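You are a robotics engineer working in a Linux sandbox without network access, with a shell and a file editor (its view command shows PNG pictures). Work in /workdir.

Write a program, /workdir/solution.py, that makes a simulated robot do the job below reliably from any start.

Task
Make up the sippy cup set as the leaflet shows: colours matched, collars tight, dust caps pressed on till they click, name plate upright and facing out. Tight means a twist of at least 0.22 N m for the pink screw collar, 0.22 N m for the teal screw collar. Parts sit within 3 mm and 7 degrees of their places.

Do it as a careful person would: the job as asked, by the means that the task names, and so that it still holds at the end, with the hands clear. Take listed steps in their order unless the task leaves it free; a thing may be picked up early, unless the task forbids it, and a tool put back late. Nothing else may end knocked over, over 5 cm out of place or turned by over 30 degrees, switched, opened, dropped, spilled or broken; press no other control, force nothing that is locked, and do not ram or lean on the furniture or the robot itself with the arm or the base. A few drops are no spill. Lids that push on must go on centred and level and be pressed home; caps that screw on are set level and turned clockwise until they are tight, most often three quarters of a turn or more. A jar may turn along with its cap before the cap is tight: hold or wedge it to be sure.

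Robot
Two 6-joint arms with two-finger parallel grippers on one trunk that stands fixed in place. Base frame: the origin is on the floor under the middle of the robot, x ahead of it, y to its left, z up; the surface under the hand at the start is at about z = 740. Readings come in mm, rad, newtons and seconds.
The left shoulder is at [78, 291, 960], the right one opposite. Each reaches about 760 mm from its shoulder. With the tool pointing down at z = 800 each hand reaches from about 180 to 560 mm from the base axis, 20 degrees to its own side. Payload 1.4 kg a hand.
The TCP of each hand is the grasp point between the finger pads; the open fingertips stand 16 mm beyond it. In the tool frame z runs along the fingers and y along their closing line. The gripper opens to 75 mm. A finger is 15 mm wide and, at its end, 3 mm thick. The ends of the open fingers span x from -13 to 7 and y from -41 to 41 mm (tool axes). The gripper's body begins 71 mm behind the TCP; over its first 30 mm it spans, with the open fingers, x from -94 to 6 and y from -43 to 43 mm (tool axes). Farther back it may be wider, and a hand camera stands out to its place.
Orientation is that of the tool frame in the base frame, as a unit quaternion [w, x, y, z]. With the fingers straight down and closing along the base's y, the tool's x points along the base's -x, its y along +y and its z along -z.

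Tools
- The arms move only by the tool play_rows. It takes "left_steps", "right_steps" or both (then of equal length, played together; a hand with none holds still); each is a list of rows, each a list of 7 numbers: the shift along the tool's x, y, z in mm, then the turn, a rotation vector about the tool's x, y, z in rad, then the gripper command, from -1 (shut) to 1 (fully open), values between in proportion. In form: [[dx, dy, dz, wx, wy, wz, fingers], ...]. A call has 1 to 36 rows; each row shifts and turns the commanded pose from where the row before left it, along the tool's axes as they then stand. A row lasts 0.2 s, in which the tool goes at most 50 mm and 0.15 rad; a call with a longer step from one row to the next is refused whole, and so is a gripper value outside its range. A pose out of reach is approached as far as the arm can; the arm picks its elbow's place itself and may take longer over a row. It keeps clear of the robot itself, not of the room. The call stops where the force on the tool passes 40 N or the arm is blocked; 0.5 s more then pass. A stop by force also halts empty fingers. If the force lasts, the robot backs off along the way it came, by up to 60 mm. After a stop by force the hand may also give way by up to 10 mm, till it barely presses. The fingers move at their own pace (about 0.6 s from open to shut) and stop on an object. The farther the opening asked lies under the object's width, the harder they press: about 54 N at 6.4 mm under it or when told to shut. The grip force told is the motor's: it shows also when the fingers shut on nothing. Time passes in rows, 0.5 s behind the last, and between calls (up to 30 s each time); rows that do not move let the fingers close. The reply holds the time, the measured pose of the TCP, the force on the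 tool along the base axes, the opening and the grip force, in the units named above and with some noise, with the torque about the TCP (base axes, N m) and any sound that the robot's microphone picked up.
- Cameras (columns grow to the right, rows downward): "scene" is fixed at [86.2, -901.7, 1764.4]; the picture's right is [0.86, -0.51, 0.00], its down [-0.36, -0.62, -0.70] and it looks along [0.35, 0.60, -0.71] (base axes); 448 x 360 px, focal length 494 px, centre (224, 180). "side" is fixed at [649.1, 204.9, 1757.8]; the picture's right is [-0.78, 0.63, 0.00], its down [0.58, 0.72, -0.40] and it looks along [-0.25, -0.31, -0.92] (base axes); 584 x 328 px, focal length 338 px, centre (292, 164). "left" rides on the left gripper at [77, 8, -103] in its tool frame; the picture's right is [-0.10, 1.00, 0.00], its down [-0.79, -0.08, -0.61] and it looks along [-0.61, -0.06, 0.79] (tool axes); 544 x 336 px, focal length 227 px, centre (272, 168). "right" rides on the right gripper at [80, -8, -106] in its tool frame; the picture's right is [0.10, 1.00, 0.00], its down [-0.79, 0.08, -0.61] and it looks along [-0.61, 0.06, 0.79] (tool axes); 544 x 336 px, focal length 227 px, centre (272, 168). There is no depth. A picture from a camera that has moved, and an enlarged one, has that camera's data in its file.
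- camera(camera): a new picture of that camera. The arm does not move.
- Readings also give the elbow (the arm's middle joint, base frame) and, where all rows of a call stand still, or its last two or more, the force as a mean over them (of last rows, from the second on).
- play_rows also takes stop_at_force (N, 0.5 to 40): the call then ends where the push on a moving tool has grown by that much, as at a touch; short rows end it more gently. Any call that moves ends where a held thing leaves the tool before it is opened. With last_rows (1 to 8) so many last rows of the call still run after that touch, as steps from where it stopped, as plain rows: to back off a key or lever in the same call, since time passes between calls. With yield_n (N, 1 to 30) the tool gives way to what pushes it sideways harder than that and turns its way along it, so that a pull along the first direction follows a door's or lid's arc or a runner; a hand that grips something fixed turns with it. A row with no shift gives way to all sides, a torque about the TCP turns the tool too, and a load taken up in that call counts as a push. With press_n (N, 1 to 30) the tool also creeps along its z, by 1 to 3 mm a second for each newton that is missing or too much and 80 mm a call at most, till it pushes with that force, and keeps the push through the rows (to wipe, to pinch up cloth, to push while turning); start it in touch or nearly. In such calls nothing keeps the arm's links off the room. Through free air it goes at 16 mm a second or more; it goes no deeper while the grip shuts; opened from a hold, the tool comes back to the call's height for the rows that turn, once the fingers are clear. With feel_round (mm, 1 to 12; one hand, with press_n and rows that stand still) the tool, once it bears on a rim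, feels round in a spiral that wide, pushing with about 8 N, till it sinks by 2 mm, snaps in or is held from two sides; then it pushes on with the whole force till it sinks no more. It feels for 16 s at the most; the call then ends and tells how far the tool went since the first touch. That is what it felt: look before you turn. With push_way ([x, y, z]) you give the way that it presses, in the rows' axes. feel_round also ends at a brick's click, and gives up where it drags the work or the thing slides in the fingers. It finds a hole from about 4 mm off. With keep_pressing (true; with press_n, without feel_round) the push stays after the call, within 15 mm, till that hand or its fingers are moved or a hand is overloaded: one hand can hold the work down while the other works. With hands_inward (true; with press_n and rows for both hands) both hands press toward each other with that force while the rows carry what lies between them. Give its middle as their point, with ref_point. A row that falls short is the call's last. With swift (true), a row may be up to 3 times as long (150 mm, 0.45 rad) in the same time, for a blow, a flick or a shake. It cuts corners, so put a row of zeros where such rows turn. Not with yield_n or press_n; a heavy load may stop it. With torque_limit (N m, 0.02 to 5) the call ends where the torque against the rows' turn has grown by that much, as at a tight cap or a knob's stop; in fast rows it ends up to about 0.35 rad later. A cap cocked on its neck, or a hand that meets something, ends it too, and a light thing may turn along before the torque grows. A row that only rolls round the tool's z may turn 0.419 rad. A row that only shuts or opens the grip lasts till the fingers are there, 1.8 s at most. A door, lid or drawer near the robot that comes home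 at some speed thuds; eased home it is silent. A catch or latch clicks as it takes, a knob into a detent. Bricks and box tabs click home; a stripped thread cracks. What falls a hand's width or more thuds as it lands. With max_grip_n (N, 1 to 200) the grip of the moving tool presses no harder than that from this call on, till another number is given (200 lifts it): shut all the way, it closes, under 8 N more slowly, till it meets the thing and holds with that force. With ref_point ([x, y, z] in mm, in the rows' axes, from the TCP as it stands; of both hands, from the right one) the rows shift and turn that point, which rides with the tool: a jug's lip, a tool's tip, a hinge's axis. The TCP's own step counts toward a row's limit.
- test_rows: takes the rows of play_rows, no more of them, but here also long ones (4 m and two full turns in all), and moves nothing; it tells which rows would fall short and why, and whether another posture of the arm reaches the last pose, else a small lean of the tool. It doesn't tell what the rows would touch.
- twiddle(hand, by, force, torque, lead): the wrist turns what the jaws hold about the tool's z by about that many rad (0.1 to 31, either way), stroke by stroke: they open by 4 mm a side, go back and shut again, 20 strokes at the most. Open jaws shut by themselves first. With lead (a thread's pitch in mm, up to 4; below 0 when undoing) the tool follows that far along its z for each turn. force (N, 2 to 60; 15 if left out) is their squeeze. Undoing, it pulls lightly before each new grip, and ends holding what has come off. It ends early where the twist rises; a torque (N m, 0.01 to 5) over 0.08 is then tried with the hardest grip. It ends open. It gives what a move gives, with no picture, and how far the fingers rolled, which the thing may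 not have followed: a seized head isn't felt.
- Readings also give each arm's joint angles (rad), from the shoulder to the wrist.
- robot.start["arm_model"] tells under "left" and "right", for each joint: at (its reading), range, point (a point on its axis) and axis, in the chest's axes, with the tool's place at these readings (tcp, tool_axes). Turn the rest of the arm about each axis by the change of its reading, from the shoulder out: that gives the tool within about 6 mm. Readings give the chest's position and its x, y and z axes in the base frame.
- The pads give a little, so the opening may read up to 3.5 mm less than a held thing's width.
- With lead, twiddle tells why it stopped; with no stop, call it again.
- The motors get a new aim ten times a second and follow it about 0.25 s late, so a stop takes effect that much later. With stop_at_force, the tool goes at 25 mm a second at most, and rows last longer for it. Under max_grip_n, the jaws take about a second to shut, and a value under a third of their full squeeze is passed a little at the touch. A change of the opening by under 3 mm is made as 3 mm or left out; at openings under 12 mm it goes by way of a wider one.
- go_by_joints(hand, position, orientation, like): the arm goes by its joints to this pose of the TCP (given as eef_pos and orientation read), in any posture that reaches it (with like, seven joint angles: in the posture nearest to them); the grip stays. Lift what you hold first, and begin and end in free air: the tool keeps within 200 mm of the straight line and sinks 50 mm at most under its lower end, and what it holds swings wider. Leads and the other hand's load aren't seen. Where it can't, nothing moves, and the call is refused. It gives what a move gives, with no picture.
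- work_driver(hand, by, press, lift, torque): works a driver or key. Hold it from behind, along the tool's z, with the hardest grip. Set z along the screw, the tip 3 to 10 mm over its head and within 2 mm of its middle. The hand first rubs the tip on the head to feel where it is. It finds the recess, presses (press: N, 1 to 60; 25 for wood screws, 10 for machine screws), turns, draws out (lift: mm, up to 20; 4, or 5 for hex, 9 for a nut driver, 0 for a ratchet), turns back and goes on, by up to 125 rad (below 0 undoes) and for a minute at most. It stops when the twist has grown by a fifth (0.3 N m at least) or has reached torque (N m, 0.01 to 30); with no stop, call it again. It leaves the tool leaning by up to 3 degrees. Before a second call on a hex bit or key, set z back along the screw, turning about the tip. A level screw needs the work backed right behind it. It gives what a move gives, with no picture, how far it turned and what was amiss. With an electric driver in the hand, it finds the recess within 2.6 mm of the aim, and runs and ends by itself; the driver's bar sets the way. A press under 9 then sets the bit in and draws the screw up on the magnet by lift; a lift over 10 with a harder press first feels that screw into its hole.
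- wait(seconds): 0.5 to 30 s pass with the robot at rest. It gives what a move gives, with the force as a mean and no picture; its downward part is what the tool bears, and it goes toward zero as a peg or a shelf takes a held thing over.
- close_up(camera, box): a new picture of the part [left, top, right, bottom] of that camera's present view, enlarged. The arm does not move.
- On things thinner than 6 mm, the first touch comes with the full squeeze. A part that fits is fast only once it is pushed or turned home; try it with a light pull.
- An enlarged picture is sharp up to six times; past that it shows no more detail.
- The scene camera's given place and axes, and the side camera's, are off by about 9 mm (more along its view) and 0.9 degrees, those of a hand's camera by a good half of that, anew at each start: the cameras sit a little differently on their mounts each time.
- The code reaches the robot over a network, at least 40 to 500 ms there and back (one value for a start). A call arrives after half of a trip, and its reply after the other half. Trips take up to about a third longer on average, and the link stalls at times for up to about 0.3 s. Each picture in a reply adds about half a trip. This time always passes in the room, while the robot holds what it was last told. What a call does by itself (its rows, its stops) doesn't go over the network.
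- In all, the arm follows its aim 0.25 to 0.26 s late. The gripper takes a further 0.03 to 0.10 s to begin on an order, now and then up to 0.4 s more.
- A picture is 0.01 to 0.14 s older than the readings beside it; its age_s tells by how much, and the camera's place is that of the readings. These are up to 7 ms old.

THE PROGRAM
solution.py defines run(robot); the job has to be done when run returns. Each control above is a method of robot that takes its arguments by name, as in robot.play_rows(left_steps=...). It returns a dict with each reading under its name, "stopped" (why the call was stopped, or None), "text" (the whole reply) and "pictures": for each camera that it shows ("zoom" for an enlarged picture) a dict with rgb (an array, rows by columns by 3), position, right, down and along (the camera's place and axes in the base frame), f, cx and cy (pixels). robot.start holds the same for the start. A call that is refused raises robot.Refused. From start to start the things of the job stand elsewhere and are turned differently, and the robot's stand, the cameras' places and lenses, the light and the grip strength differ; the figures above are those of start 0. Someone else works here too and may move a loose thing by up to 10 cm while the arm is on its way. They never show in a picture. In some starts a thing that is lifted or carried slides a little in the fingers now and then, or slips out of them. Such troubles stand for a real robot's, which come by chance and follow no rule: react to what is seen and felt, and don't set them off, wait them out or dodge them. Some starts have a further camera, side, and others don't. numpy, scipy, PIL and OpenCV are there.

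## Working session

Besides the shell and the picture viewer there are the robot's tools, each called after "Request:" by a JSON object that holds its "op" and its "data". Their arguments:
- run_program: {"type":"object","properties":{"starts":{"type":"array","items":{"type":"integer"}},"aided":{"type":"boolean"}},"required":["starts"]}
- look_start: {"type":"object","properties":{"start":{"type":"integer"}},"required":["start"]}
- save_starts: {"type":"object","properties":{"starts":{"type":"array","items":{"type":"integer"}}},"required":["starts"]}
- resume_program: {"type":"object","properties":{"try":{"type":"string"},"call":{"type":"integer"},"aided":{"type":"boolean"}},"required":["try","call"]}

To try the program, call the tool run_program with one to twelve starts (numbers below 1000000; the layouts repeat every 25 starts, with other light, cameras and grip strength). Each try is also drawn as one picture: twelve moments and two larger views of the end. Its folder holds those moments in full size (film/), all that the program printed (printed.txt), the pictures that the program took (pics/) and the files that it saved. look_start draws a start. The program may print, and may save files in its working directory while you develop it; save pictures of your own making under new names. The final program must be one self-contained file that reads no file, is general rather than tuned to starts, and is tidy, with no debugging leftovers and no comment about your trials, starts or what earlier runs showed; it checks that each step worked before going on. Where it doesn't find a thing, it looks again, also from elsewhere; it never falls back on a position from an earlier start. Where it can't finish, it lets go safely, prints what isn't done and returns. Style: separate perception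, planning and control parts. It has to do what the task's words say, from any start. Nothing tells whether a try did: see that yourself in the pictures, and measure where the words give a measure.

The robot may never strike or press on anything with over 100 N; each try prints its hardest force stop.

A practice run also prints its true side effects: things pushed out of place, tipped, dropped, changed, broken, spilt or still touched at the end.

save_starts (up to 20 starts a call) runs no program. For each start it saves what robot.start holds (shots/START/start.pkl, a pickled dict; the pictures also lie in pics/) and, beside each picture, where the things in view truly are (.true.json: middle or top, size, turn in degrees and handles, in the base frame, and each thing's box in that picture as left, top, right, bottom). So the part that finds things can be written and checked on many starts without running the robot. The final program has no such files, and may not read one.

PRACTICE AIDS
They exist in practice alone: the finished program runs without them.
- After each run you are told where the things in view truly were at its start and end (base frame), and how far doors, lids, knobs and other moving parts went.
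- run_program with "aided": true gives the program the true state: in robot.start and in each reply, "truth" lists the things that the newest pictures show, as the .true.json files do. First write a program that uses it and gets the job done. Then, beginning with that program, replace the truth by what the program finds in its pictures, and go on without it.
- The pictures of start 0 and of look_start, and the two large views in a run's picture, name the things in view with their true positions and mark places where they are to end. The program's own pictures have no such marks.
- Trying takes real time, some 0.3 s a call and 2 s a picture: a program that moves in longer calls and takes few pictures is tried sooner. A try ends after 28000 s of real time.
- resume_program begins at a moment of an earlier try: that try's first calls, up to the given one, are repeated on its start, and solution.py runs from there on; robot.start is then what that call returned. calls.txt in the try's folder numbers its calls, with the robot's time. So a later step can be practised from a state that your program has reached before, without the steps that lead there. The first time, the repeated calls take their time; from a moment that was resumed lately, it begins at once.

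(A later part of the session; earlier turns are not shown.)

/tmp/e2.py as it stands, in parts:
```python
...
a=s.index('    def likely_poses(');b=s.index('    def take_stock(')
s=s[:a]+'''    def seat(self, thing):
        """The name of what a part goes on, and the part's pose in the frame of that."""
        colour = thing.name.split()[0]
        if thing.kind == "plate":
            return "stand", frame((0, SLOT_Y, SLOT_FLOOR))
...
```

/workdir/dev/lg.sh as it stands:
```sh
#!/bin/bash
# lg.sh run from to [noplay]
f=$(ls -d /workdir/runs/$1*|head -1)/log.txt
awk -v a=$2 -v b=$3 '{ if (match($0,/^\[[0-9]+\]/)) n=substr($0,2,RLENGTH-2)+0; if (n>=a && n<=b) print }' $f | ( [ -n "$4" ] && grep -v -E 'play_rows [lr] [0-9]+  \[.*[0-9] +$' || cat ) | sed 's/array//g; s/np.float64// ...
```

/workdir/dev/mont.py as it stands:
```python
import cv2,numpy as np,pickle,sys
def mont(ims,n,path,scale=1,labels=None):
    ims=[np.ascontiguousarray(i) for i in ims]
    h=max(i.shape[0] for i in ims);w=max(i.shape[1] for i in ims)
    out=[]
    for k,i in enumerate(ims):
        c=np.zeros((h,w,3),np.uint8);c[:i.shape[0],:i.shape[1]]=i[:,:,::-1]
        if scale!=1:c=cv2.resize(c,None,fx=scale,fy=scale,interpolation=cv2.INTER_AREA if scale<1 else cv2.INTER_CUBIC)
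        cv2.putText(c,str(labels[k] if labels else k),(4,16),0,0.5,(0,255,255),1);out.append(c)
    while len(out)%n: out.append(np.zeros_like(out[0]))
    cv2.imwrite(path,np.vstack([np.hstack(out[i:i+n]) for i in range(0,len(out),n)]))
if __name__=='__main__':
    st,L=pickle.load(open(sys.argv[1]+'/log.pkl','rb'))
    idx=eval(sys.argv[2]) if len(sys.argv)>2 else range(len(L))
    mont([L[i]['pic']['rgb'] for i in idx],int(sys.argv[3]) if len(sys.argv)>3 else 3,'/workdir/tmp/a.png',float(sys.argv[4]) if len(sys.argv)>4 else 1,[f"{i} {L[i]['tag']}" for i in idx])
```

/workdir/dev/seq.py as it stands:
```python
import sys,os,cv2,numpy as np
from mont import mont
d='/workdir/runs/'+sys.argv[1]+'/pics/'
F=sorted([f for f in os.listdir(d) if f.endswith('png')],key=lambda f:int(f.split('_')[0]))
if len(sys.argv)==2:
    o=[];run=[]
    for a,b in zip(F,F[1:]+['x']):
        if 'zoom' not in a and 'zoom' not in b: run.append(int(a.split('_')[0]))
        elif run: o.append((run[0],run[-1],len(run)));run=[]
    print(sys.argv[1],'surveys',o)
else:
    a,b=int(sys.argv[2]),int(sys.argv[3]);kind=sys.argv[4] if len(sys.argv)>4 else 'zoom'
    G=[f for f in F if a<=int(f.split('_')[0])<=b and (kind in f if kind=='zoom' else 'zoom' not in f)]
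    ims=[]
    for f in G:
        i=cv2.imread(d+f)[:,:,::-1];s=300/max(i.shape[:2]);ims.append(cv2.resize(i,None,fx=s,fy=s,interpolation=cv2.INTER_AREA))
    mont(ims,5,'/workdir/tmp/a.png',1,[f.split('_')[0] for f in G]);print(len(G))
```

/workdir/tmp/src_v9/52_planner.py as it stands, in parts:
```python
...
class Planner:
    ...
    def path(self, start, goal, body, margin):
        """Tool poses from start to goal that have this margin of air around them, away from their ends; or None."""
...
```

```bash
cd /workdir; W=175 dev/lg.sh 030_start197 180 270; dev/py seq.py 030_start197 215 345; python3 -c "
import cv2;a=cv2.imread('/workdir/runs/030_start183/pics/'+sorted(f for f in __import__('os').listdir('/workdir/runs/030_start183/pics') if f.endswith('left.png') and 215<int(f.split('_')[0])<260)[0]);cv2.imwrite('/workdir/tmp/b.png',a)"
```

```text
[180] look r dtool [-0.1 0.7 0.2] | pink ring 0.43 [-0.2 -0.4 -0 -0.2 0.2 -0.4] [490.5 210.2 744.3]
[181] r 2 [492.3 196 807.9] F [-7.5 -8 0.8] M [0.04 -0.04 0.01] gap 75.0 0.1 
[182] r 2 [491.9 196.3 805.7] F [-6 -5.9 0.6] M [0.04 -0.04 0.07] gap 75.0 0.1 
[183] r 3 {'max_grip_n': 18} [491.7 195.9 804.6] F [3.4 2.9 0.5] M [-0.1 0.02 -0.1] gap 56.7 15.0 
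[184] r 4 [490.9 195.6 831.4] F [1.1 0.4 -2.7] M [0.02 -0.03 0.08] gap 56.7 15.0 
[185] r 2 [492.1 195.9 836 ] F [4.6 5.1 -1.6] M [0.0 -0.06 0.04] gap 56.7 14.5 
[187] look r dtool [1.3 -0.4 -0.4] | held 0.56 [2 2.4 -2.3 -0.2 5.6 3.1]
[187] > set_down 'pink cup' [492  -282.9 802 ]
[187] > travel 'right' [482.1 -286.5 891.2]
[188] r 24 [483 -300.4 890.5] F [0.1 0 2.5] M [0.02 0.07 -0.01] gap 56.7 14.9 
[189] r 2 [485 -298.5 886.5] F [-3.9 -1.1 1.5] M [-0.01 0.04 0.03] gap 56.7 14.5 
[189] > line_up 32 1.5
[191] look r dtool [-4 -0.5 0.4] | pink cup 0.54 [0.2 0.7 -0.2 -0.1 0 -0 ] [491.7 -282.1 761.3] | stand 0.54 [-0.6 -0.1 0.1] | held 0.6 [-0.1 0 0.4 -0 0 -0.1]
[192] r 2 [490.5 -297.5 888.2] F [-0.4 0 0.7] M [-0.02 0.02 -0.06] gap 56.7 14.8 
[193] r 2 [488.5 -297.3 885.5] F [0.4 0.3 1.7] M [-0.02 0.05 0.03] gap 56.7 14.8 
[194] r 2 [488.5 -299.1 886 ] F [3 -0.8 -1.9] M [0.01 0.01 -0.06] gap 56.7 15.5 
[196] look r dtool [0.4 1.1 -0.3] | pink cup 0.53 [-0.1 0.5 -0.1 -0.1 -0 0 ] [492 -282.5 761.4] | stand 0.52 [1.2 -0.3 0.6] | held 0.61 [-0.1 -0 0.2 -0.2 0 -0 ]
[196] > lower 27  'miss' [0.1 -1  -3.9 -0.3 0.1 0.4]
[197] r 3 [489.1 -300.5 885.4] F [-2.1 0.6 0.9] M [-0.01 -0.01 -0.02] gap 56.7 14.8 
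[198] r 2 [487.6 -299.6 882.7] F [-0.4 -0.2 3 ] M [-0.01 0.07 -0.01] gap 56.7 14.9 
[198] > line_up 27 0.8
[200] look r dtool [-0 -0.6 0.3] | pink cup 0.54 [0 0.7 -0.2 -0.1 0 -0 ] [491.9 -282.2 761.3] | stand 0.57 [-0.7 0.1 -0.5] | held 0.61 [-0.3 -0.1 0.5 -0.5 -0.1 -0.2]
[201] r 2 [486.6 -299 880.3] F [2.4 -0.7 0.3] M [0.0 0.04 0.0] gap 56.7 14.5 
[202] r 2 [487.3 -299.7 880.7] F [-2.7 1 -1 ] M [0.0 -0.01 0.01] gap 56.7 14.5 
[203] r 2 [487.5 -299.1 881.1] F [2.8 -0.2 -0.6] M [0.01 0.06 -0.01] gap 56.7 15.2 
[204] r 2 [487.4 -299.1 881.1] F [2.9 -0.3 -0.1] M [-0.02 0.06 0.02] gap 56.7 14.5 
[205] r 2 [487.5 -299.1 881.2] F [0.6 0.4 -0.8] M [-0.04 0.05 0.05] gap 56.7 14.7 
[206] r 2 [487.8 -299.2 881.6] F [-1.3 -0.2 -2.2] M [-0.03 -0.01 0.04] gap 56.7 14.8 
[208] look r dtool [0 0 -0.2] | pink cup 0.43 [0 0.8 -0.1 -0.1 -0 0 ] [491.9 -282.2 761.4] | stand 0.52 [-0.1 -0 -0.1] | held 0.62 [-0.3 -0.1 0.6 -0.6 -0.1 -0.4]
[208] > lower 4.0 7 'miss' [-0.6 -0.2 -22.5 -0.2 -0.1 -0.8]
[209] r 3 [487.2 -297.8 880 ] F [0.4 -1.2 0.4] M [-0.03 0.0 0.08] gap 56.7 15.0 
[210] r 3 [489 -298.3 878.8] F [-0.7 -0.3 2.8] M [0.02 0.08 0.04] gap 56.7 14.6 
[211] r 3 [490.7 -298.2 878.1] F [-1.2 -0.5 5 ] M [0.03 0.13 0.02] gap 56.6 14.8 
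[212] r 4 [492.1 -298.4 877.3] F [-4 0.1 4.3] M [0.08 0.01 -0.04] gap 56.6 14.6 
[213] r 7 [495.9 -299.2 873 ] F [-1.2 0.1 6.7] M [-0.04 -0.06 -0.02] gap 55.7 14.7 
[214] r 7 [494.9 -297.6 871.5] F [0.9 -1 8.6] M [0.03 -0.03 0.05] gap 55.6 14.5 
[216] look r dtool [1.2 -0.9 4 ] | pink cup 0.52 [0.5 0.8 -0.1 -0 -0 0 ] [492.8 -282.5 761.4] | stand 0.55 [-0 -0.3 -0.4] | held 0.42 [7.3 4.9 -19.8 -8 23.3 3.1]
[216] sits pink ring False [-9.4 -2.2 20 -3.1 21.2 1.4]
[217] r 5 [496.8 -298.2 877.5] F [0.9 0.2 -3.1] M [-0.02 -0.13 0.04] gap 55.5 14.8 
[217] > line_up 27 0.8
[219] look r dtool [-1.1 -0 -3.6] | pink cup 0.54 [0.7 0.8 -0 -0 -0 0 ] [492.9 -282.4 761.5] | stand 0.57 [0.4 0.1 0.4] | held 0.46 [0.3 0.2 -0.6 0.1 0.4 0.3]
[220] r 4 [486.5 -298.6 878 ] F [0.1 1 3.1] M [-0.03 0.05 -0.04] gap 55.5 14.6 
[222] look r dtool [-1.5 1.4 1.6] | pink cup 0.46 [0.6 1 -0 -0 -0 0 ] [491.9 -283.1 761.5] | stand 0.52 [-0.5 -0.9 0.4] | held 0.48 [-0.3 -0.1 0.5 -0.2 -0.1 -0.2]
[223] r 2 [485.9 -300 876 ] F [-2.3 1 2.6] M [-0.02 0.01 -0.04] gap 55.5 14.4 
[224] r 2 [485.9 -300.1 876 ] F [-1.4 0.8 2.4] M [-0.06 0.02 -0.02] gap 55.5 15.2 
[225] r 2 [486 -301.1 875.9] F [-1.6 1 1.7] M [-0.03 0.06 -0.01] gap 55.5 15.0 
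[226] r 2 [486 -301.1 875.9] F [-2.1 1.6 1.4] M [-0.07 0.05 -0.02] gap 55.5 14.7 
[227] r 2 [486.2 -299.3 878.9] F [0.8 -0.4 -5.1] M [0.0 -0.11 0.08] gap 55.5 14.9 
[228] r 2 [486.3 -300.6 878.1] F [-0.6 1.2 2 ] M [0.01 0.0 0.0] gap 55.5 14.4 
[229] r 2 [486.2 -300.6 878 ] F [0 0 2.3] M [0.02 0.02 -0.01] gap 55.5 15.5 
[231] look r dtool [0.1 -0.3 -0 ] | pink cup 0.37 [0.7 1.2 -0 -0 -0 -0 ] [491.9 -282.8 761.5] | stand 0.47 [0.1 0.1 0.1] | held 0.48 [-0 0 0.1 -0 -0 0.1]
[231] > lower 4.0 10 'miss' [0  0.3 -24.4 -0.2 0.2 0.2]
[232] r 2 [485.6 -300.2 874.6] F [-1.9 1.1 2.7] M [0.03 0.02 -0.03] gap 55.5 14.7 
[233] r 3 [485.6 -300.3 871.9] F [-1.4 1.4 2.2] M [0.01 0.1 -0.01] gap 55.5 15.1 
[234] r 3 [486.1 -300.1 869 ] F [-0.4 -0.7 3 ] M [0.01 0.06 0.02] gap 55.5 14.9 
[235] r 3 [485.9 -299.5 864.8] F [-3 0.3 3.2] M [0.02 0.08 -0.03] gap 55.5 14.8 
[236] r 3 [486.1 -299.4 862.8] F [-1.7 -0.7 2.8] M [0.03 0.08 0.02] gap 55.5 14.7 
[237] r 3 [486.1 -300.6 860.1] F [-2 0.3 3 ] M [0.03 0.05 0.01] gap 55.5 15.1 
[238] r 3 [486.8 -299.9 860.3] F [-0.7 -0.2 3.9] M [0.05 0.09 -0.01] gap 55.5 15.2 
[239] r 3 [488 -300.2 859.7] F [-3.4 -0.1 4.5] M [0.01 -0.03 -0.01] gap 55.5 14.8 
[240] r 2 [489.4 -299.4 859.9] F [-2.6 0.9 3.1] M [0.0 -0.04 -0.04] gap 55.5 15.1 
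[241] r 3 [486.8 -299.5 858.9] F [0.6 -0.9 4 ] M [0.06 0.07 0.03] gap 55.5 14.4 
[242] r 3 [488.6 -301.2 859.2] F [-3.2 1.3 3.5] M [0.06 -0.05 -0.01] gap 55.5 13.8 
[244] look r dtool [0.6 0.3 1.5] | pink cup 0.4 [2.2 1.1 -0 -0 -0 -0 ] [492.8 -283.4 761.5] | stand 0.52 [-1 -0.6 -0.4] | held 0.41 [-0.1 0.1 -0.1 -0.1 0.2 0.2]
[244] sits pink ring False [3.1 0.2 6.9 0.4 -0.9 1 ]
[245] r 4 [489.6 -300.1 875 ] F [1.6 -0.4 -4.5] M [-0.03 -0.05 0.03] gap 55.5 14.8 
[245] > line_up 27 0.8
[247] look r dtool [-1.5 0.2 -1.3] | pink cup 0.47 [0.6 1.1 0.1 0 0.1 -0 ] [492 -282.7 761.6] | stand 0.49 [1.7 0.6 0.8] | held 0.47 [0.2 -0.1 -0.1 -0.1 0.1 -0.2]
[248] r 2 [486.9 -300.5 877.5] F [2.5 0.3 -6.4] M [-0.03 -0.07 0.0] gap 55.5 14.9 
[249] r 2 [487.4 -301 878.2] F [0 0.2 -3.4] M [-0.01 -0.04 -0.03] gap 55.5 15.0 
[250] r 2 [487.3 -300.3 877.5] F [-1.5 0.1 2.1] M [0.03 0.0 -0.04] gap 55.5 14.7 
[252] look r dtool [0.7 -0.5 0.5] | pink cup 0.47 [-0.2 0.5 -0.1 -0 -0 0 ] [491.7 -283.3 761.5] | stand 0.49 [0.8 -0 0.2] | held 0.47 [-0.1 0.1 0.1 0.3 -0.3 0.2]
[252] > lower 4.0 13 'miss' [-0.6 -0.2 -23.9 -0.1 -0  0.3]
[253] r 3 [485.8 -300.8 873.9] F [0.5 1.1 2.6] M [0.01 0.09 -0.02] gap 55.5 14.7 
[254] r 3 [485.4 -301.3 870.4] F [-2.8 0.9 3.2] M [0.04 0.08 -0.06] gap 55.5 15.0 
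[255] r 3 [485.9 -301.3 867.5] F [-1.8 1.4 3.5] M [0.06 0.09 -0.08] gap 55.5 14.8 
[256] r 3 [485.7 -301.3 864 ] F [-2.7 1.2 3.2] M [0.01 0.06 -0.01] gap 55.5 15.0 
[257] r 3 [485.7 -301.3 861.6] F [-2.5 0.3 2.4] M [0.01 0.13 -0.07] gap 55.5 14.8 
[258] r 3 [486.5 -300.3 860.7] F [-0.3 0.2 -2.1] M [0.05 -0.02 0.04] gap 55.5 15.0 
[259] r 3 [486.9 -300.5 860 ] F [-1.4 -1 3.4] M [0.09 0.04 0.0] gap 55.5 14.7 
[260] r 3 [488.4 -300.4 859.4] F [-1.5 0.3 3.8] M [0.05 0.06 -0.06] gap 55.5 14.6 
[261] r 2 [488.8 -299.4 859.8] F [-1.8 -0.8 3.8] M [0.07 -0.07 0.04] gap 55.5 14.8 
[262] r 3 [486.8 -300.3 859.3] F [1.6 -0.1 -0.3] M [0.11 0.02 0.02] gap 55.5 14.5 
[263] r 4 [489.4 -301.5 858.8] F [-2.8 1 7.2] M [0.09 0.02 -0.01] gap 55.5 15.6 
[265] look r dtool [0.5 0 1 ] | pink cup 0.42 [2.3 0.9 0 -0 0 -0 ] [493 -283.9 761.5] | stand 0.47 [-2.4 -0.9 -1 ] | held 0.41 [-0.2 -0 0.1 -0.2 0 0.1]
[265] sits pink ring False [3.9 0.3 7.2 0.2 -1.3 1.9]
[266] r 4 [489.9 -301.5 876.1] F [2.1 -0.6 -3.4] M [0.03 0.0 0.01] gap 55.5 15.0 
[266] ! set_down the pink ring will not go home
[266] MISHAP the pink ring will not go home
[266] > withdraw -
[267] r 4 [489.5 -302.2 907.1] F [-2.2 1 -2.1] M [-0.01 -0.08 0.01] gap 55.5 14.7 
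[267] > set_down 'block 1' [372.7 152.2 752 ]
[267] ! set_down the pink ring cannot be set down as it is held
[267] > set_down 'block 1' [372.7 152.2 752 ]
[267] ! set_down the pink ring cannot be set down as it is held
[267] > set_down 'board' [490.5 210.2 744.3]
[267] ! set_down the pink ring cannot be set down as it is held
[268] r 26 {'stop_at_force': 8} [491.9 -300.6 874.3] F [1.9 0.4 -4.6] M [-0.01 -0.11 -0.02] gap 55.3 14.2 stopped in row 10 right hand: the force on the tool changed by as muc
[268] > withdraw right
[269] r 2 [491.1 -301.4 873.8] F [1.3 0 -1.7] M [-0.04 -0.02 0.01] gap 75.0 0.1 
[270] r 5 [445.1 -316.6 879.5] F [2.9 0.9 -4.2] M [0.04 0.02 -0.03] gap 75.0 0.1 
[270] > withdraw -
[270] FAILED ring pink clock 363.7
[270] STEP ring pink
[270] > survey 
[270] > travel 'right' [229.4 -418.2 1001.4]
12
```

```bash
cd /workdir; python3 - <<'EOF'
import sys;sys.path.insert(0,'dev')
import cv2,glob,os
from mont import mont
d='runs/030_start197/dbg/';F=sorted(os.listdir(d));F=[f for f in F if 185<int(f[:4])<270]
ims=[cv2.imread(d+f)[:,:,::-1] for f in F];ims=[cv2.resize(i,None,fx=370/max(i.shape),fy=370/max(i.shape),interpolation=cv2.INTER_AREA) for i in ims]
mont(ims,4,'tmp/a.png',1,['']*len(F));print(F)
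EOF
```

```text
['0187.jpg', '0191.jpg', '0196.jpg', '0200.jpg', '0208.jpg', '0216.jpg', '0219.jpg', '0222.jpg', '0231.jpg', '0244.jpg', '0247.jpg', '0252.jpg', '0265.jpg']
```

View /workdir/tmp/a.png

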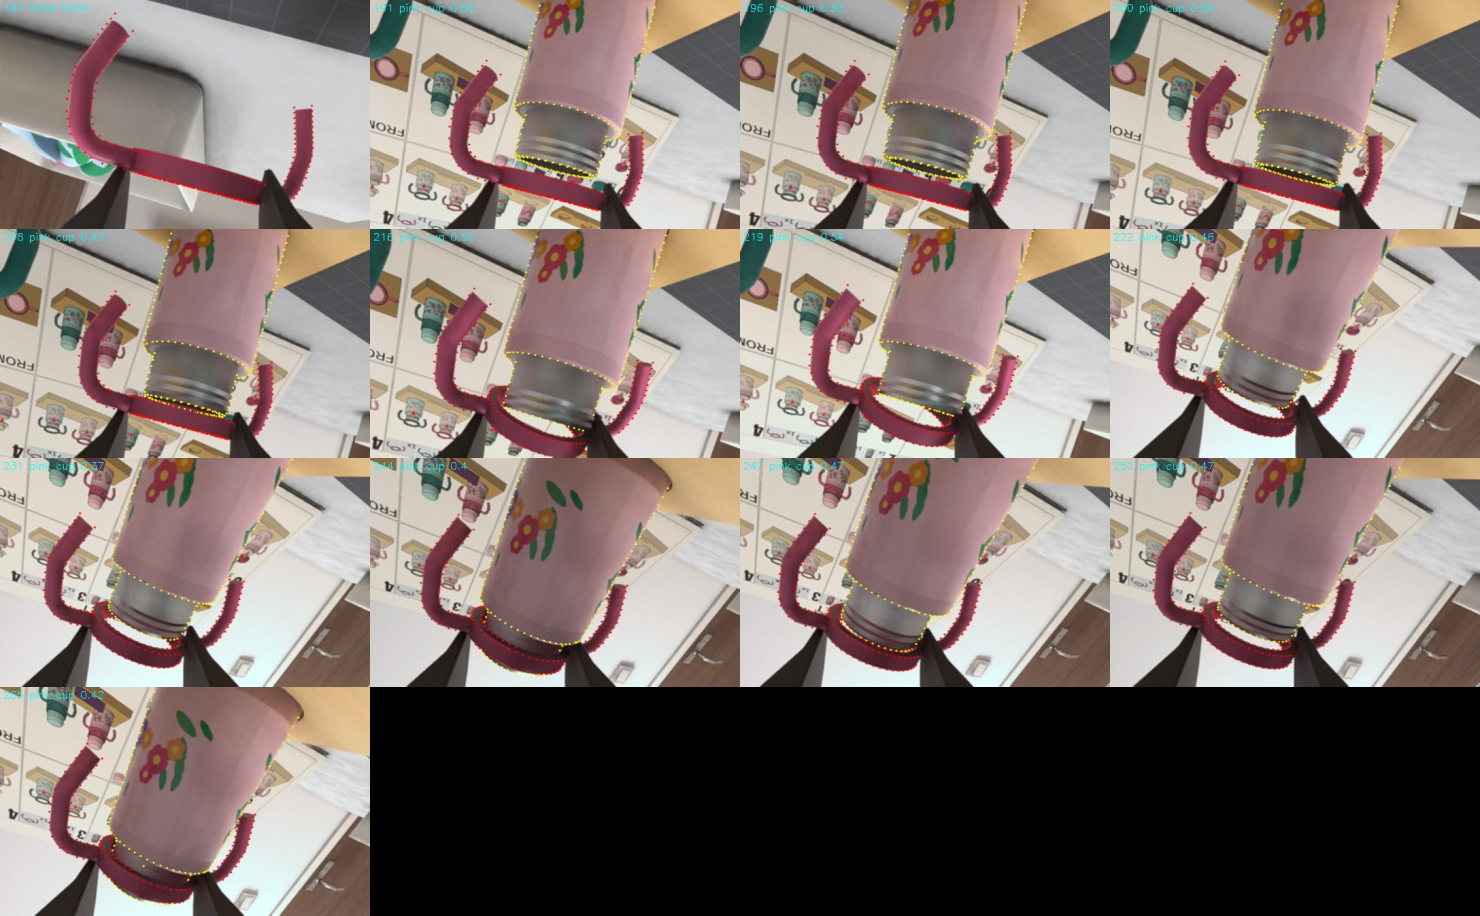

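```bash
cd /workdir && ls && wc -l src/*.py && cat src/50_grasps.py src/52_planner.py
```

```text
dev
pics
runs
shots
solution.py
src
start0
tmp
    13 src/00_head.py
   110 src/10_geometry.py
    83 src/15_linkage.py
   170 src/20_shapes.py
    61 src/30_models.py
    62 src/32_gripper.py
   384 src/40_vision.py
   160 src/44_calibration.py
   196 src/46_finding.py
    98 src/47_tracking.py
   144 src/48_scene.py
    98 src/49_eye.py
    78 src/50_grasps.py
   227 src/52_planner.py
    80 src/70_arm.py
   235 src/72_hand.py
    79 src/74_skills.py
   244 src/80_job.py
     7 src/90_run.py
  2529 total
# ======================================================================
# Planning: the ways to handle each kind of thing.
# ======================================================================

# How hard a kind is gripped (N) and from how far it is approached; how high it is lifted to come clear of its seat,
# how high over the seat it is lined up for the last time, and how high it is let go.
Handling = collections.namedtuple("Handling", "squeeze stand_off lift entry drop")
HANDLING = {
    "cup": Handling(25, 90, 25, 17, 0.5),
    "ring": Handling(18, 50, 32, 27, 4.0),
    "spout": Handling(10, 55, 20, 9, 0.7),
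    "collar": Handling(25, 50, 38, 11, 0.3),
    "cap": Handling(12, 60, 32, 9, 1.3),
    "plate": Handling(48, 50, 24, 17.5, 6.0),
}


class Grasp:
    """A tool pose in a thing's frame, with the thing's width there and a cost.

    The pads meet the thing at a point that lies depth beyond the TCP. Grasps of one family differ only
    by a symmetry of the thing, so that it can be taken with one and set down with another.
    """

    def __init__(self, family, point, depth, width, yaw, tilt, skew=0, roll=0, cost=0.0):
        twist = frame(R=rot([skew * DEG, 0, 0]) @ rot(UP * roll * DEG))
        self.tool = pointing(point, yaw * DEG, tilt * DEG) @ twist @ frame((0, 0, -depth))
        self.family, self.width, self.square = (family, tilt, skew, roll), width, not skew and not roll
        self.cost = cost + (skew / 11) ** 2 + (max(abs(tilt - 15) - 10, 0) / 22) ** 2
        self.opening = min(width + 20, OPENING) if width else 0.0

    def as_held(self, held):
        """This grasp for a thing that truly sits at held in the hand."""
        other = copy.copy(self)
        other.tool, other.cost = inv(held), 0.0
        return other


def contact(toe, depth, tilt):
    """Where the pads meet a thing's axis when the fingertips reach down to the height toe."""
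    return UP * (toe + (16 - depth) * abs(np.cos(tilt * DEG)) + 7 * abs(np.sin(tilt * DEG)))


def round_grasps(toe, depth, width, tilts=range(-35, 92, 7), skews=(0, -10, 10, -20, 20)):
    return [Grasp(toe, contact(toe, depth, tilt), depth, width, yaw, tilt, skew)
            for yaw in range(0, 360, 15) for tilt in tilts for skew in skews]


def ring_grasps():
    """Across the rim, clear of the handles; or, for a ring that lies on its side, by the faces of its rim."""
    across = [Grasp(yaw % 180, contact(43, 11, tilt), 11, 58, yaw, tilt, skew,
                    cost=(max(abs(yaw % 180 - 90) - 40, 0) / 20) ** 2)
              for yaw in (*range(34, 147, 8), *range(214, 327, 8))
              for tilt in range(-49, 57, 7) for skew in (0, -12, 12)]
    by_faces = [Grasp(yaw % 180, rot(UP * yaw * DEG) @ (-26, 0, 50), 10, 8, yaw, tilt, roll=roll)
                for yaw in (*range(45, 136, 15), *range(225, 316, 15)) for tilt in (80, 90) for roll in (-90, 90)]
    return across + by_faces


def plate_grasps():
    """By its faces, near its upper edge."""
    return [Grasp((x, yaw), (x, 0, 38), 10, PLATE_SIZE[1], yaw, tilt, cost=(x / 20) ** 2)
            for x in range(-32, 33, 8) for yaw in (0, 180) for tilt in range(-10, 51, 5)]


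GRASPS = {
    "cup": (round_grasps(52, 0, 58, range(-70, 77, 7), (0, -10, 10))
            + round_grasps(9, 5, 58, range(90, 141, 7), (0, -10, 10))),
    "ring": ring_grasps(),
    "spout": round_grasps(11.6, 10, 23),
    "collar": round_grasps(2.5, 11, 56),
    "cap": round_grasps(3, 8, 48),
    "plate": plate_grasps(),
}
# Shut fingers, with the lowest corner of their tips just over the top of a cap. The wrist yields when they slant.
POKES = [Grasp(None, contact(CAP_HEIGHT + 4, 16, tilt) + rot(UP * yaw * DEG) @ (5, 0, 0), 16, 0, yaw, tilt,
               cost=(tilt / 20) ** 2)
         for yaw in range(0, 360, 15) for tilt in range(7, 50, 7)]
# ======================================================================
# Planning: where a hand can go, and how a part gets to its place.
# ======================================================================

def backed(tool, distance):
    return tool @ frame((0, 0, -distance))


def carried(poses, points):
    """Points of a frame at each of many poses."""
    return points @ poses[:, :3, :3].transpose(0, 2, 1) + poses[:, None, :3, 3]


class Planner:
    """Plans for one arm among the things of the scene. A cost is infinite for what cannot be done."""

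    def __init__(self, linkage, scene):
        self.linkage, self.scene = linkage, scene
        self.corners, self.failures = np.vstack([BODY.skin(200), CAMERA.skin(200)]), []

    def strain(self, tools, slack=0.0):
        """The cost of reaching each of these poses; it is higher near those at which something has failed."""
        q = self.linkage.inverse(tools)
        room = self.linkage.room(q)
        cost = 2.5 * ramp(room, 0.45, 0.07) ** 2 + 0.15 * q[:, 5] ** 2 + 0.5 * q[:, 4] ** 2
        for failure in self.failures:
            apart = np.linalg.norm(carried(tools, self.corners) - apply(failure, self.corners), axis=-1).max(1)
            cost += 5 * ramp(apart, 130, 30)
        return np.where((room > 0.08 - 0.07 * slack) & (self.trunk_gaps(tools) > 18 - 10 * slack), cost, np.inf)

    def trunk_gaps(self, tools):
        """How far the hand stays from the robot's trunk, both in truth and as its motors read."""
        readings = self.linkage.base_offset @ tools @ self.linkage.tool_offset
        return np.min([TRUNK.distance(carried(poses, self.corners)).min(1) for poses in (tools, readings)], axis=0)

    def tightness(self, tools, gap, things, slack=0.0):
        """The cost of having the gripper at each of these poses among things. Its bulky end needs more room."""
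        skin = gripper_skin(gap)
        P = carried(tools, skin)
        low = clearance(P, [t for t in things if t.kind == "board"], enough=15).min(1)
        near = clearance(P, [t for t in things if t.kind != "board"], table=False, enough=22)
        crowding = np.maximum(14 + 7 * ramp(skin[:, 2], 0, -60) - near, 0).max(1) / 12
        back = self.scene.clutter.distance(P).min(1)
        cost = 3 * crowding ** 2 + ramp(low, 4, 1) + 20 * ramp(back, 14, -16) ** 2
        return np.where((low > 1.0 - 2 * slack) & (near.min(1) > 2.0 - 2.5 * slack), cost, np.inf)

    def murk(self, tools, thing):
        """The cost of other things standing between the hand's camera and a thing."""
        P = thing.middle + (carried(tools, CAMERA_AT[None]) - thing.middle) * np.linspace(0.2, 1, 12)[:, None]
        others = [t for t in self.scene.others(thing) if length((t.middle - thing.middle)[:2]) > 20]
        gaps = np.minimum(clearance(P, others, table=False), self.scene.clutter.distance(P) + 10)
        return 3 * ramp(gaps.min(1), 12, -12)

    def costs(self, thing, grasps, lift, slack=0.0):
        """The cost of each grasp of a thing as it lies, with the approach and a lift."""
        tools, stand_off = thing.pose @ np.array([g.tool for g in grasps]), HANDLING[thing.kind].stand_off
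        stops = tools, frame(UP * lift) @ tools, backed(tools, stand_off)
        costs = np.array([g.cost for g in grasps]) + np.max([self.strain(T, slack) for T in stops], axis=0)
        others, openings = self.scene.others(thing), np.array([g.opening for g in grasps])
        for opening, (share, weight) in itertools.product(set(openings), ((0, 1.0), (0.4, 0.3), (1, 0.3))):
            rows = np.flatnonzero(np.isfinite(costs) & (openings == opening))
            if len(rows):
                at = backed(tools[rows], share * stand_off)
                costs[rows] += weight * (self.tightness(at, opening, others, slack) + self.murk(at, thing))
                own = clearance(carried(at, gripper_skin(opening)), [thing], table=False, enough=5).min(1)
                costs[rows[own < 2.5 - 5 * slack]] = np.inf
        return costs

    def best(self, thing, grasps, lift=0.0, slack=0.0):
        costs = self.costs(thing, grasps, lift, slack)
        return costs.min(), grasps[costs.argmin()]

    def options(self, thing):
        """For each family, the best grasp of a thing as it lies: {family: (cost, grasp)}."""
        grasps, best = GRASPS[thing.kind], {}
        costs = self.costs(thing, grasps, HANDLING[thing.kind].lift)
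        for i in np.argsort(costs)[:np.isfinite(costs).sum()]:
            best.setdefault(grasps[i].family, (costs[i], grasps[i]))
        return best

    def turn(self, thing, angle):
        """How best to turn a thing about its own axis by up to an angle: the cost, the grasp and how far it gets."""
        grasps = np.array([g for g in GRASPS[thing.kind] if g.square])
        worst, choices = np.zeros(len(grasps)), [(np.inf, (None, 0.0))]
        for share in np.linspace(0, 1, int(abs(angle) / (10 * DEG)) + 2):
            rows = np.isfinite(worst)
            if rows.any():
                costs = self.costs(thing.at(thing.pose @ level_frame(0, 0, 0, share * angle)), grasps[rows], 0.0)
                worst[rows] = np.maximum(worst[rows], costs)
                choices += [(worst.min() + 12 * (1 - share), (grasps[worst.argmin()], share * angle))] * int(share > 0)
        return min(choices, key=lambda choice: choice[0])

    def viewpoint(self, thing, axis=None):
        """A tool pose from which the hand's camera sees a thing well, if need be along an axis; with its cost."""
        ways = list(itertools.product(range(-120, 121, 15), range(-15, 46, 15), (70, 100, 130)))
        tools = np.array([pointing(thing.middle, yaw * DEG, tilt * DEG) @ frame((-25, 0, -distance))
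                          for yaw, tilt, distance in ways])
        costs = self.strain(tools) + self.murk(tools, thing) + np.array(ways)[:, 2] / 60
        costs += 3 * self.tightness(frame(-10 * UP) @ tools, OPENING, self.scene.others())
        if axis is not None:
            costs += 5 * (1 - np.abs(unit(carried(tools, CAMERA_AT[None])[:, 0] - thing.middle) @ axis))
        return costs.min(), tools[costs.argmin()]

    def gaps(self, postures, body):
        """The least clearance of the hand's body and of the forearm in each posture."""
        tools = self.linkage.forward(postures)
        hand, things = carried(tools, body), self.scene.others()
        forearm = carried(self.linkage.links(postures)[2], np.linspace(*self.linkage.points[2:4], 4))
        gaps = np.minimum(clearance(hand, things).min(1), clearance(forearm, things, enough=100).min(1) - 55)
        return np.min([gaps, self.scene.clutter.distance(hand).min(1), self.trunk_gaps(tools)], axis=0)

    def line(self, a, b):
        """Postures from a to b, some 12 mm apart."""
        ends = self.linkage.forward(np.array([a, b]))
        n = int(max(np.abs(b - a).max() / 0.05, length(difference(*ends)[:3]) / 12)) + 2
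        return np.linspace(a, b, n)

    def path(self, start, goal, body, margin):
        """Tool poses from start to goal that have this margin of air around them, away from their ends; or None."""
        ends = self.linkage.inverse(np.array([start, goal]))
        tight = self.gaps(ends, body)

        def free(a, b):
            postures = self.line(a, b)
            places = self.linkage.forward(postures)[:, None, :3, 3]
            away = np.linalg.norm(places - [start[:3, 3], goal[:3, 3]], axis=-1)
            return np.all(self.gaps(postures, body) > np.minimum((tight - 1.5 + away * margin / 150).min(1), margin))

        def ways_out(tool, q):
            inward = unit((self.linkage.base - tool[:3, 3]) * [1, 1, 0])
            shifts = [UP * up + inward * back + np.cross(UP, inward) * side
                      for up in (10, 40, 80, 130, 190) for back in (-25, 0, 40, 90, 150) for side in (0, -60, 60)]
            shifts += [-distance * tool[:3, 2] for distance in (30, 80)]
            postures = self.linkage.inverse(np.array([shifted(tool, s) for s in sorted(shifts, key=length)]))
            postures[:, 3] = np.minimum(postures[:, 3], self.linkage.high[3] - 0.12)
            return [q, *postures[self.linkage.room(postures) > 0.08]]

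        outs, ins = ways_out(start, ends[0]), ways_out(goal, ends[1])
        leads_out = functools.cache(lambda i: i == 0 or free(ends[0], outs[i]))
        leads_in = functools.cache(lambda j: j == 0 or free(ins[j], ends[1]))
        for i, j in sorted(itertools.product(range(len(outs)), range(len(ins))), key=lambda p: p[0] ** 2 + p[1] ** 2):
            if leads_out(i) and leads_in(j) and free(outs[i], ins[j]):
                corners = [ends[0], *[outs[i]] * (i > 0), *[ins[j]] * (j > 0), ends[1]]
                lines = [self.line(a, b)[:0:-2][::-1] for a, b in zip(corners, corners[1:])]
                return self.linkage.forward(np.vstack(lines))
        return None


# At what tilt the kinds that may have fallen over can be laid down again.
LYING = {"cup": 90 * DEG, "ring": 62 * DEG}
MOVE_COST = 4.0
# One hand takes a thing with a grasp and sets it down at a pose, which is its goal or a way station.
Move = collections.namedtuple("Move", "side grasp pose final")


def free_spots(thing, scene, most=7):
    """Places on the board, in reach of both arms, where a thing can stand with room around it."""
    board, others = scene.things["board"], [t for t in scene.others(thing) if t.kind != "board"]
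    P = np.array(list(itertools.product(np.arange(-330, 331, 10.0), np.arange(-70, 71, 10.0), [20.0])))
    P = apply(board.pose, P)
    room = np.min([clearance(P + UP * z, others, False, 100) for z in (0, 30)], axis=0) - thing.shape.radius
    room = np.minimum(room, np.linalg.norm(P - apply(board.pose, HOLDER_AT), axis=1) - 55 - thing.shape.radius)
    merit = np.minimum(room, 35) - np.hypot(P[:, 0] - 400, P[:, 1]) / 8
    merit[room < (-20 if thing.kind in LYING else 6)] = -np.inf
    spots = []
    while len(spots) < most and np.isfinite(merit.max()):
        spots.append(P[merit.argmax()] - 20 * UP)
        merit[np.linalg.norm(P - P[merit.argmax()], axis=1) < 45] = -np.inf
    return spots


def resting(thing, spot, tilt, yaw):
    """The pose of a thing that lies over a spot with this tilt about its own x."""
    R = rot(UP * yaw) @ rot([tilt, 0, 0])
    return frame(np.r_[(spot - R @ thing.shape.middle)[:2], spot[2] - (thing.shape.skin @ R[2]).min()], R)


def way_stations(thing, scene):
    """Poses in which a thing may be set down on its way."""
    spots, yaws = free_spots(thing, scene), np.radians(np.arange(0, 360, 20))
    if thing.kind == "ring":
        blocks = [t for t in scene.others(thing) if t.kind == "block"]
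        poses = [level_frame(*(b.pose[:3, 3] + UP * RING_ON_BLOCK), yaw) for b in blocks for yaw in yaws[:9]]
    elif thing.kind == "plate":
        poses = holder_seats(scene)
    else:
        poses = [frame(spot) for spot in spots]
    if lean(thing.pose) > 40 * DEG and thing.kind in LYING:
        poses += [resting(thing, spot, LYING[thing.kind], yaw) for spot in spots[:3] for yaw in yaws]

    def in_the_way(other, pose):
        under = other.kind == "board" or other is support(pose, scene)
        return not under and other.distance(thing.at(pose).skin).min() < 8

    return [pose for pose in poses if not any(in_the_way(other, pose) for other in scene.others(thing))]


def support(pose, scene):
    """The block under a pose, or else the board."""
    blocks = [t for t in scene.others() if t.kind == "block" and length((t.pose - pose)[:2, 3]) < 5]
    return blocks[0] if blocks else scene.things["board"]


def plan_move(thing, goal, scene, planners):
    """The first move of the cheapest chain that brings a thing to its goal, or None."""
    poses = [thing.pose, goal, *way_stations(thing, scene)]
    rises = [0.0, HANDLING[thing.kind].drop] + [0.0] * len(poses)
    options = functools.cache(lambda i, side: planners[side].options(thing.at(shifted(poses[i], UP * rises[i]))))

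    def moves(i, j):
        return [(cost + options(j, side)[family][0] + MOVE_COST * (j > 1), Move(side, grasp, poses[j], j == 1))
                for side in planners for family, (cost, grasp) in options(i, side).items()
                if family in options(j, side)]

    reached, done = {0: (0.0, None)}, set()
    while waiting := reached.keys() - done:
        i = min(waiting, key=lambda k: reached[k][0])
        cost, first = reached[i]
        if i == 1:
            return first
        done.add(i)
        for j in sorted(set(range(len(poses))) - done):
            if cost + MOVE_COST * (j > 1) < reached.get(1, [np.inf])[0]:
                step, move = min(moves(i, j), key=lambda m: m[0], default=(np.inf, None))
                if cost + step < reached.get(j, [np.inf])[0]:
                    reached[j] = cost + step, first or move
    return None
```

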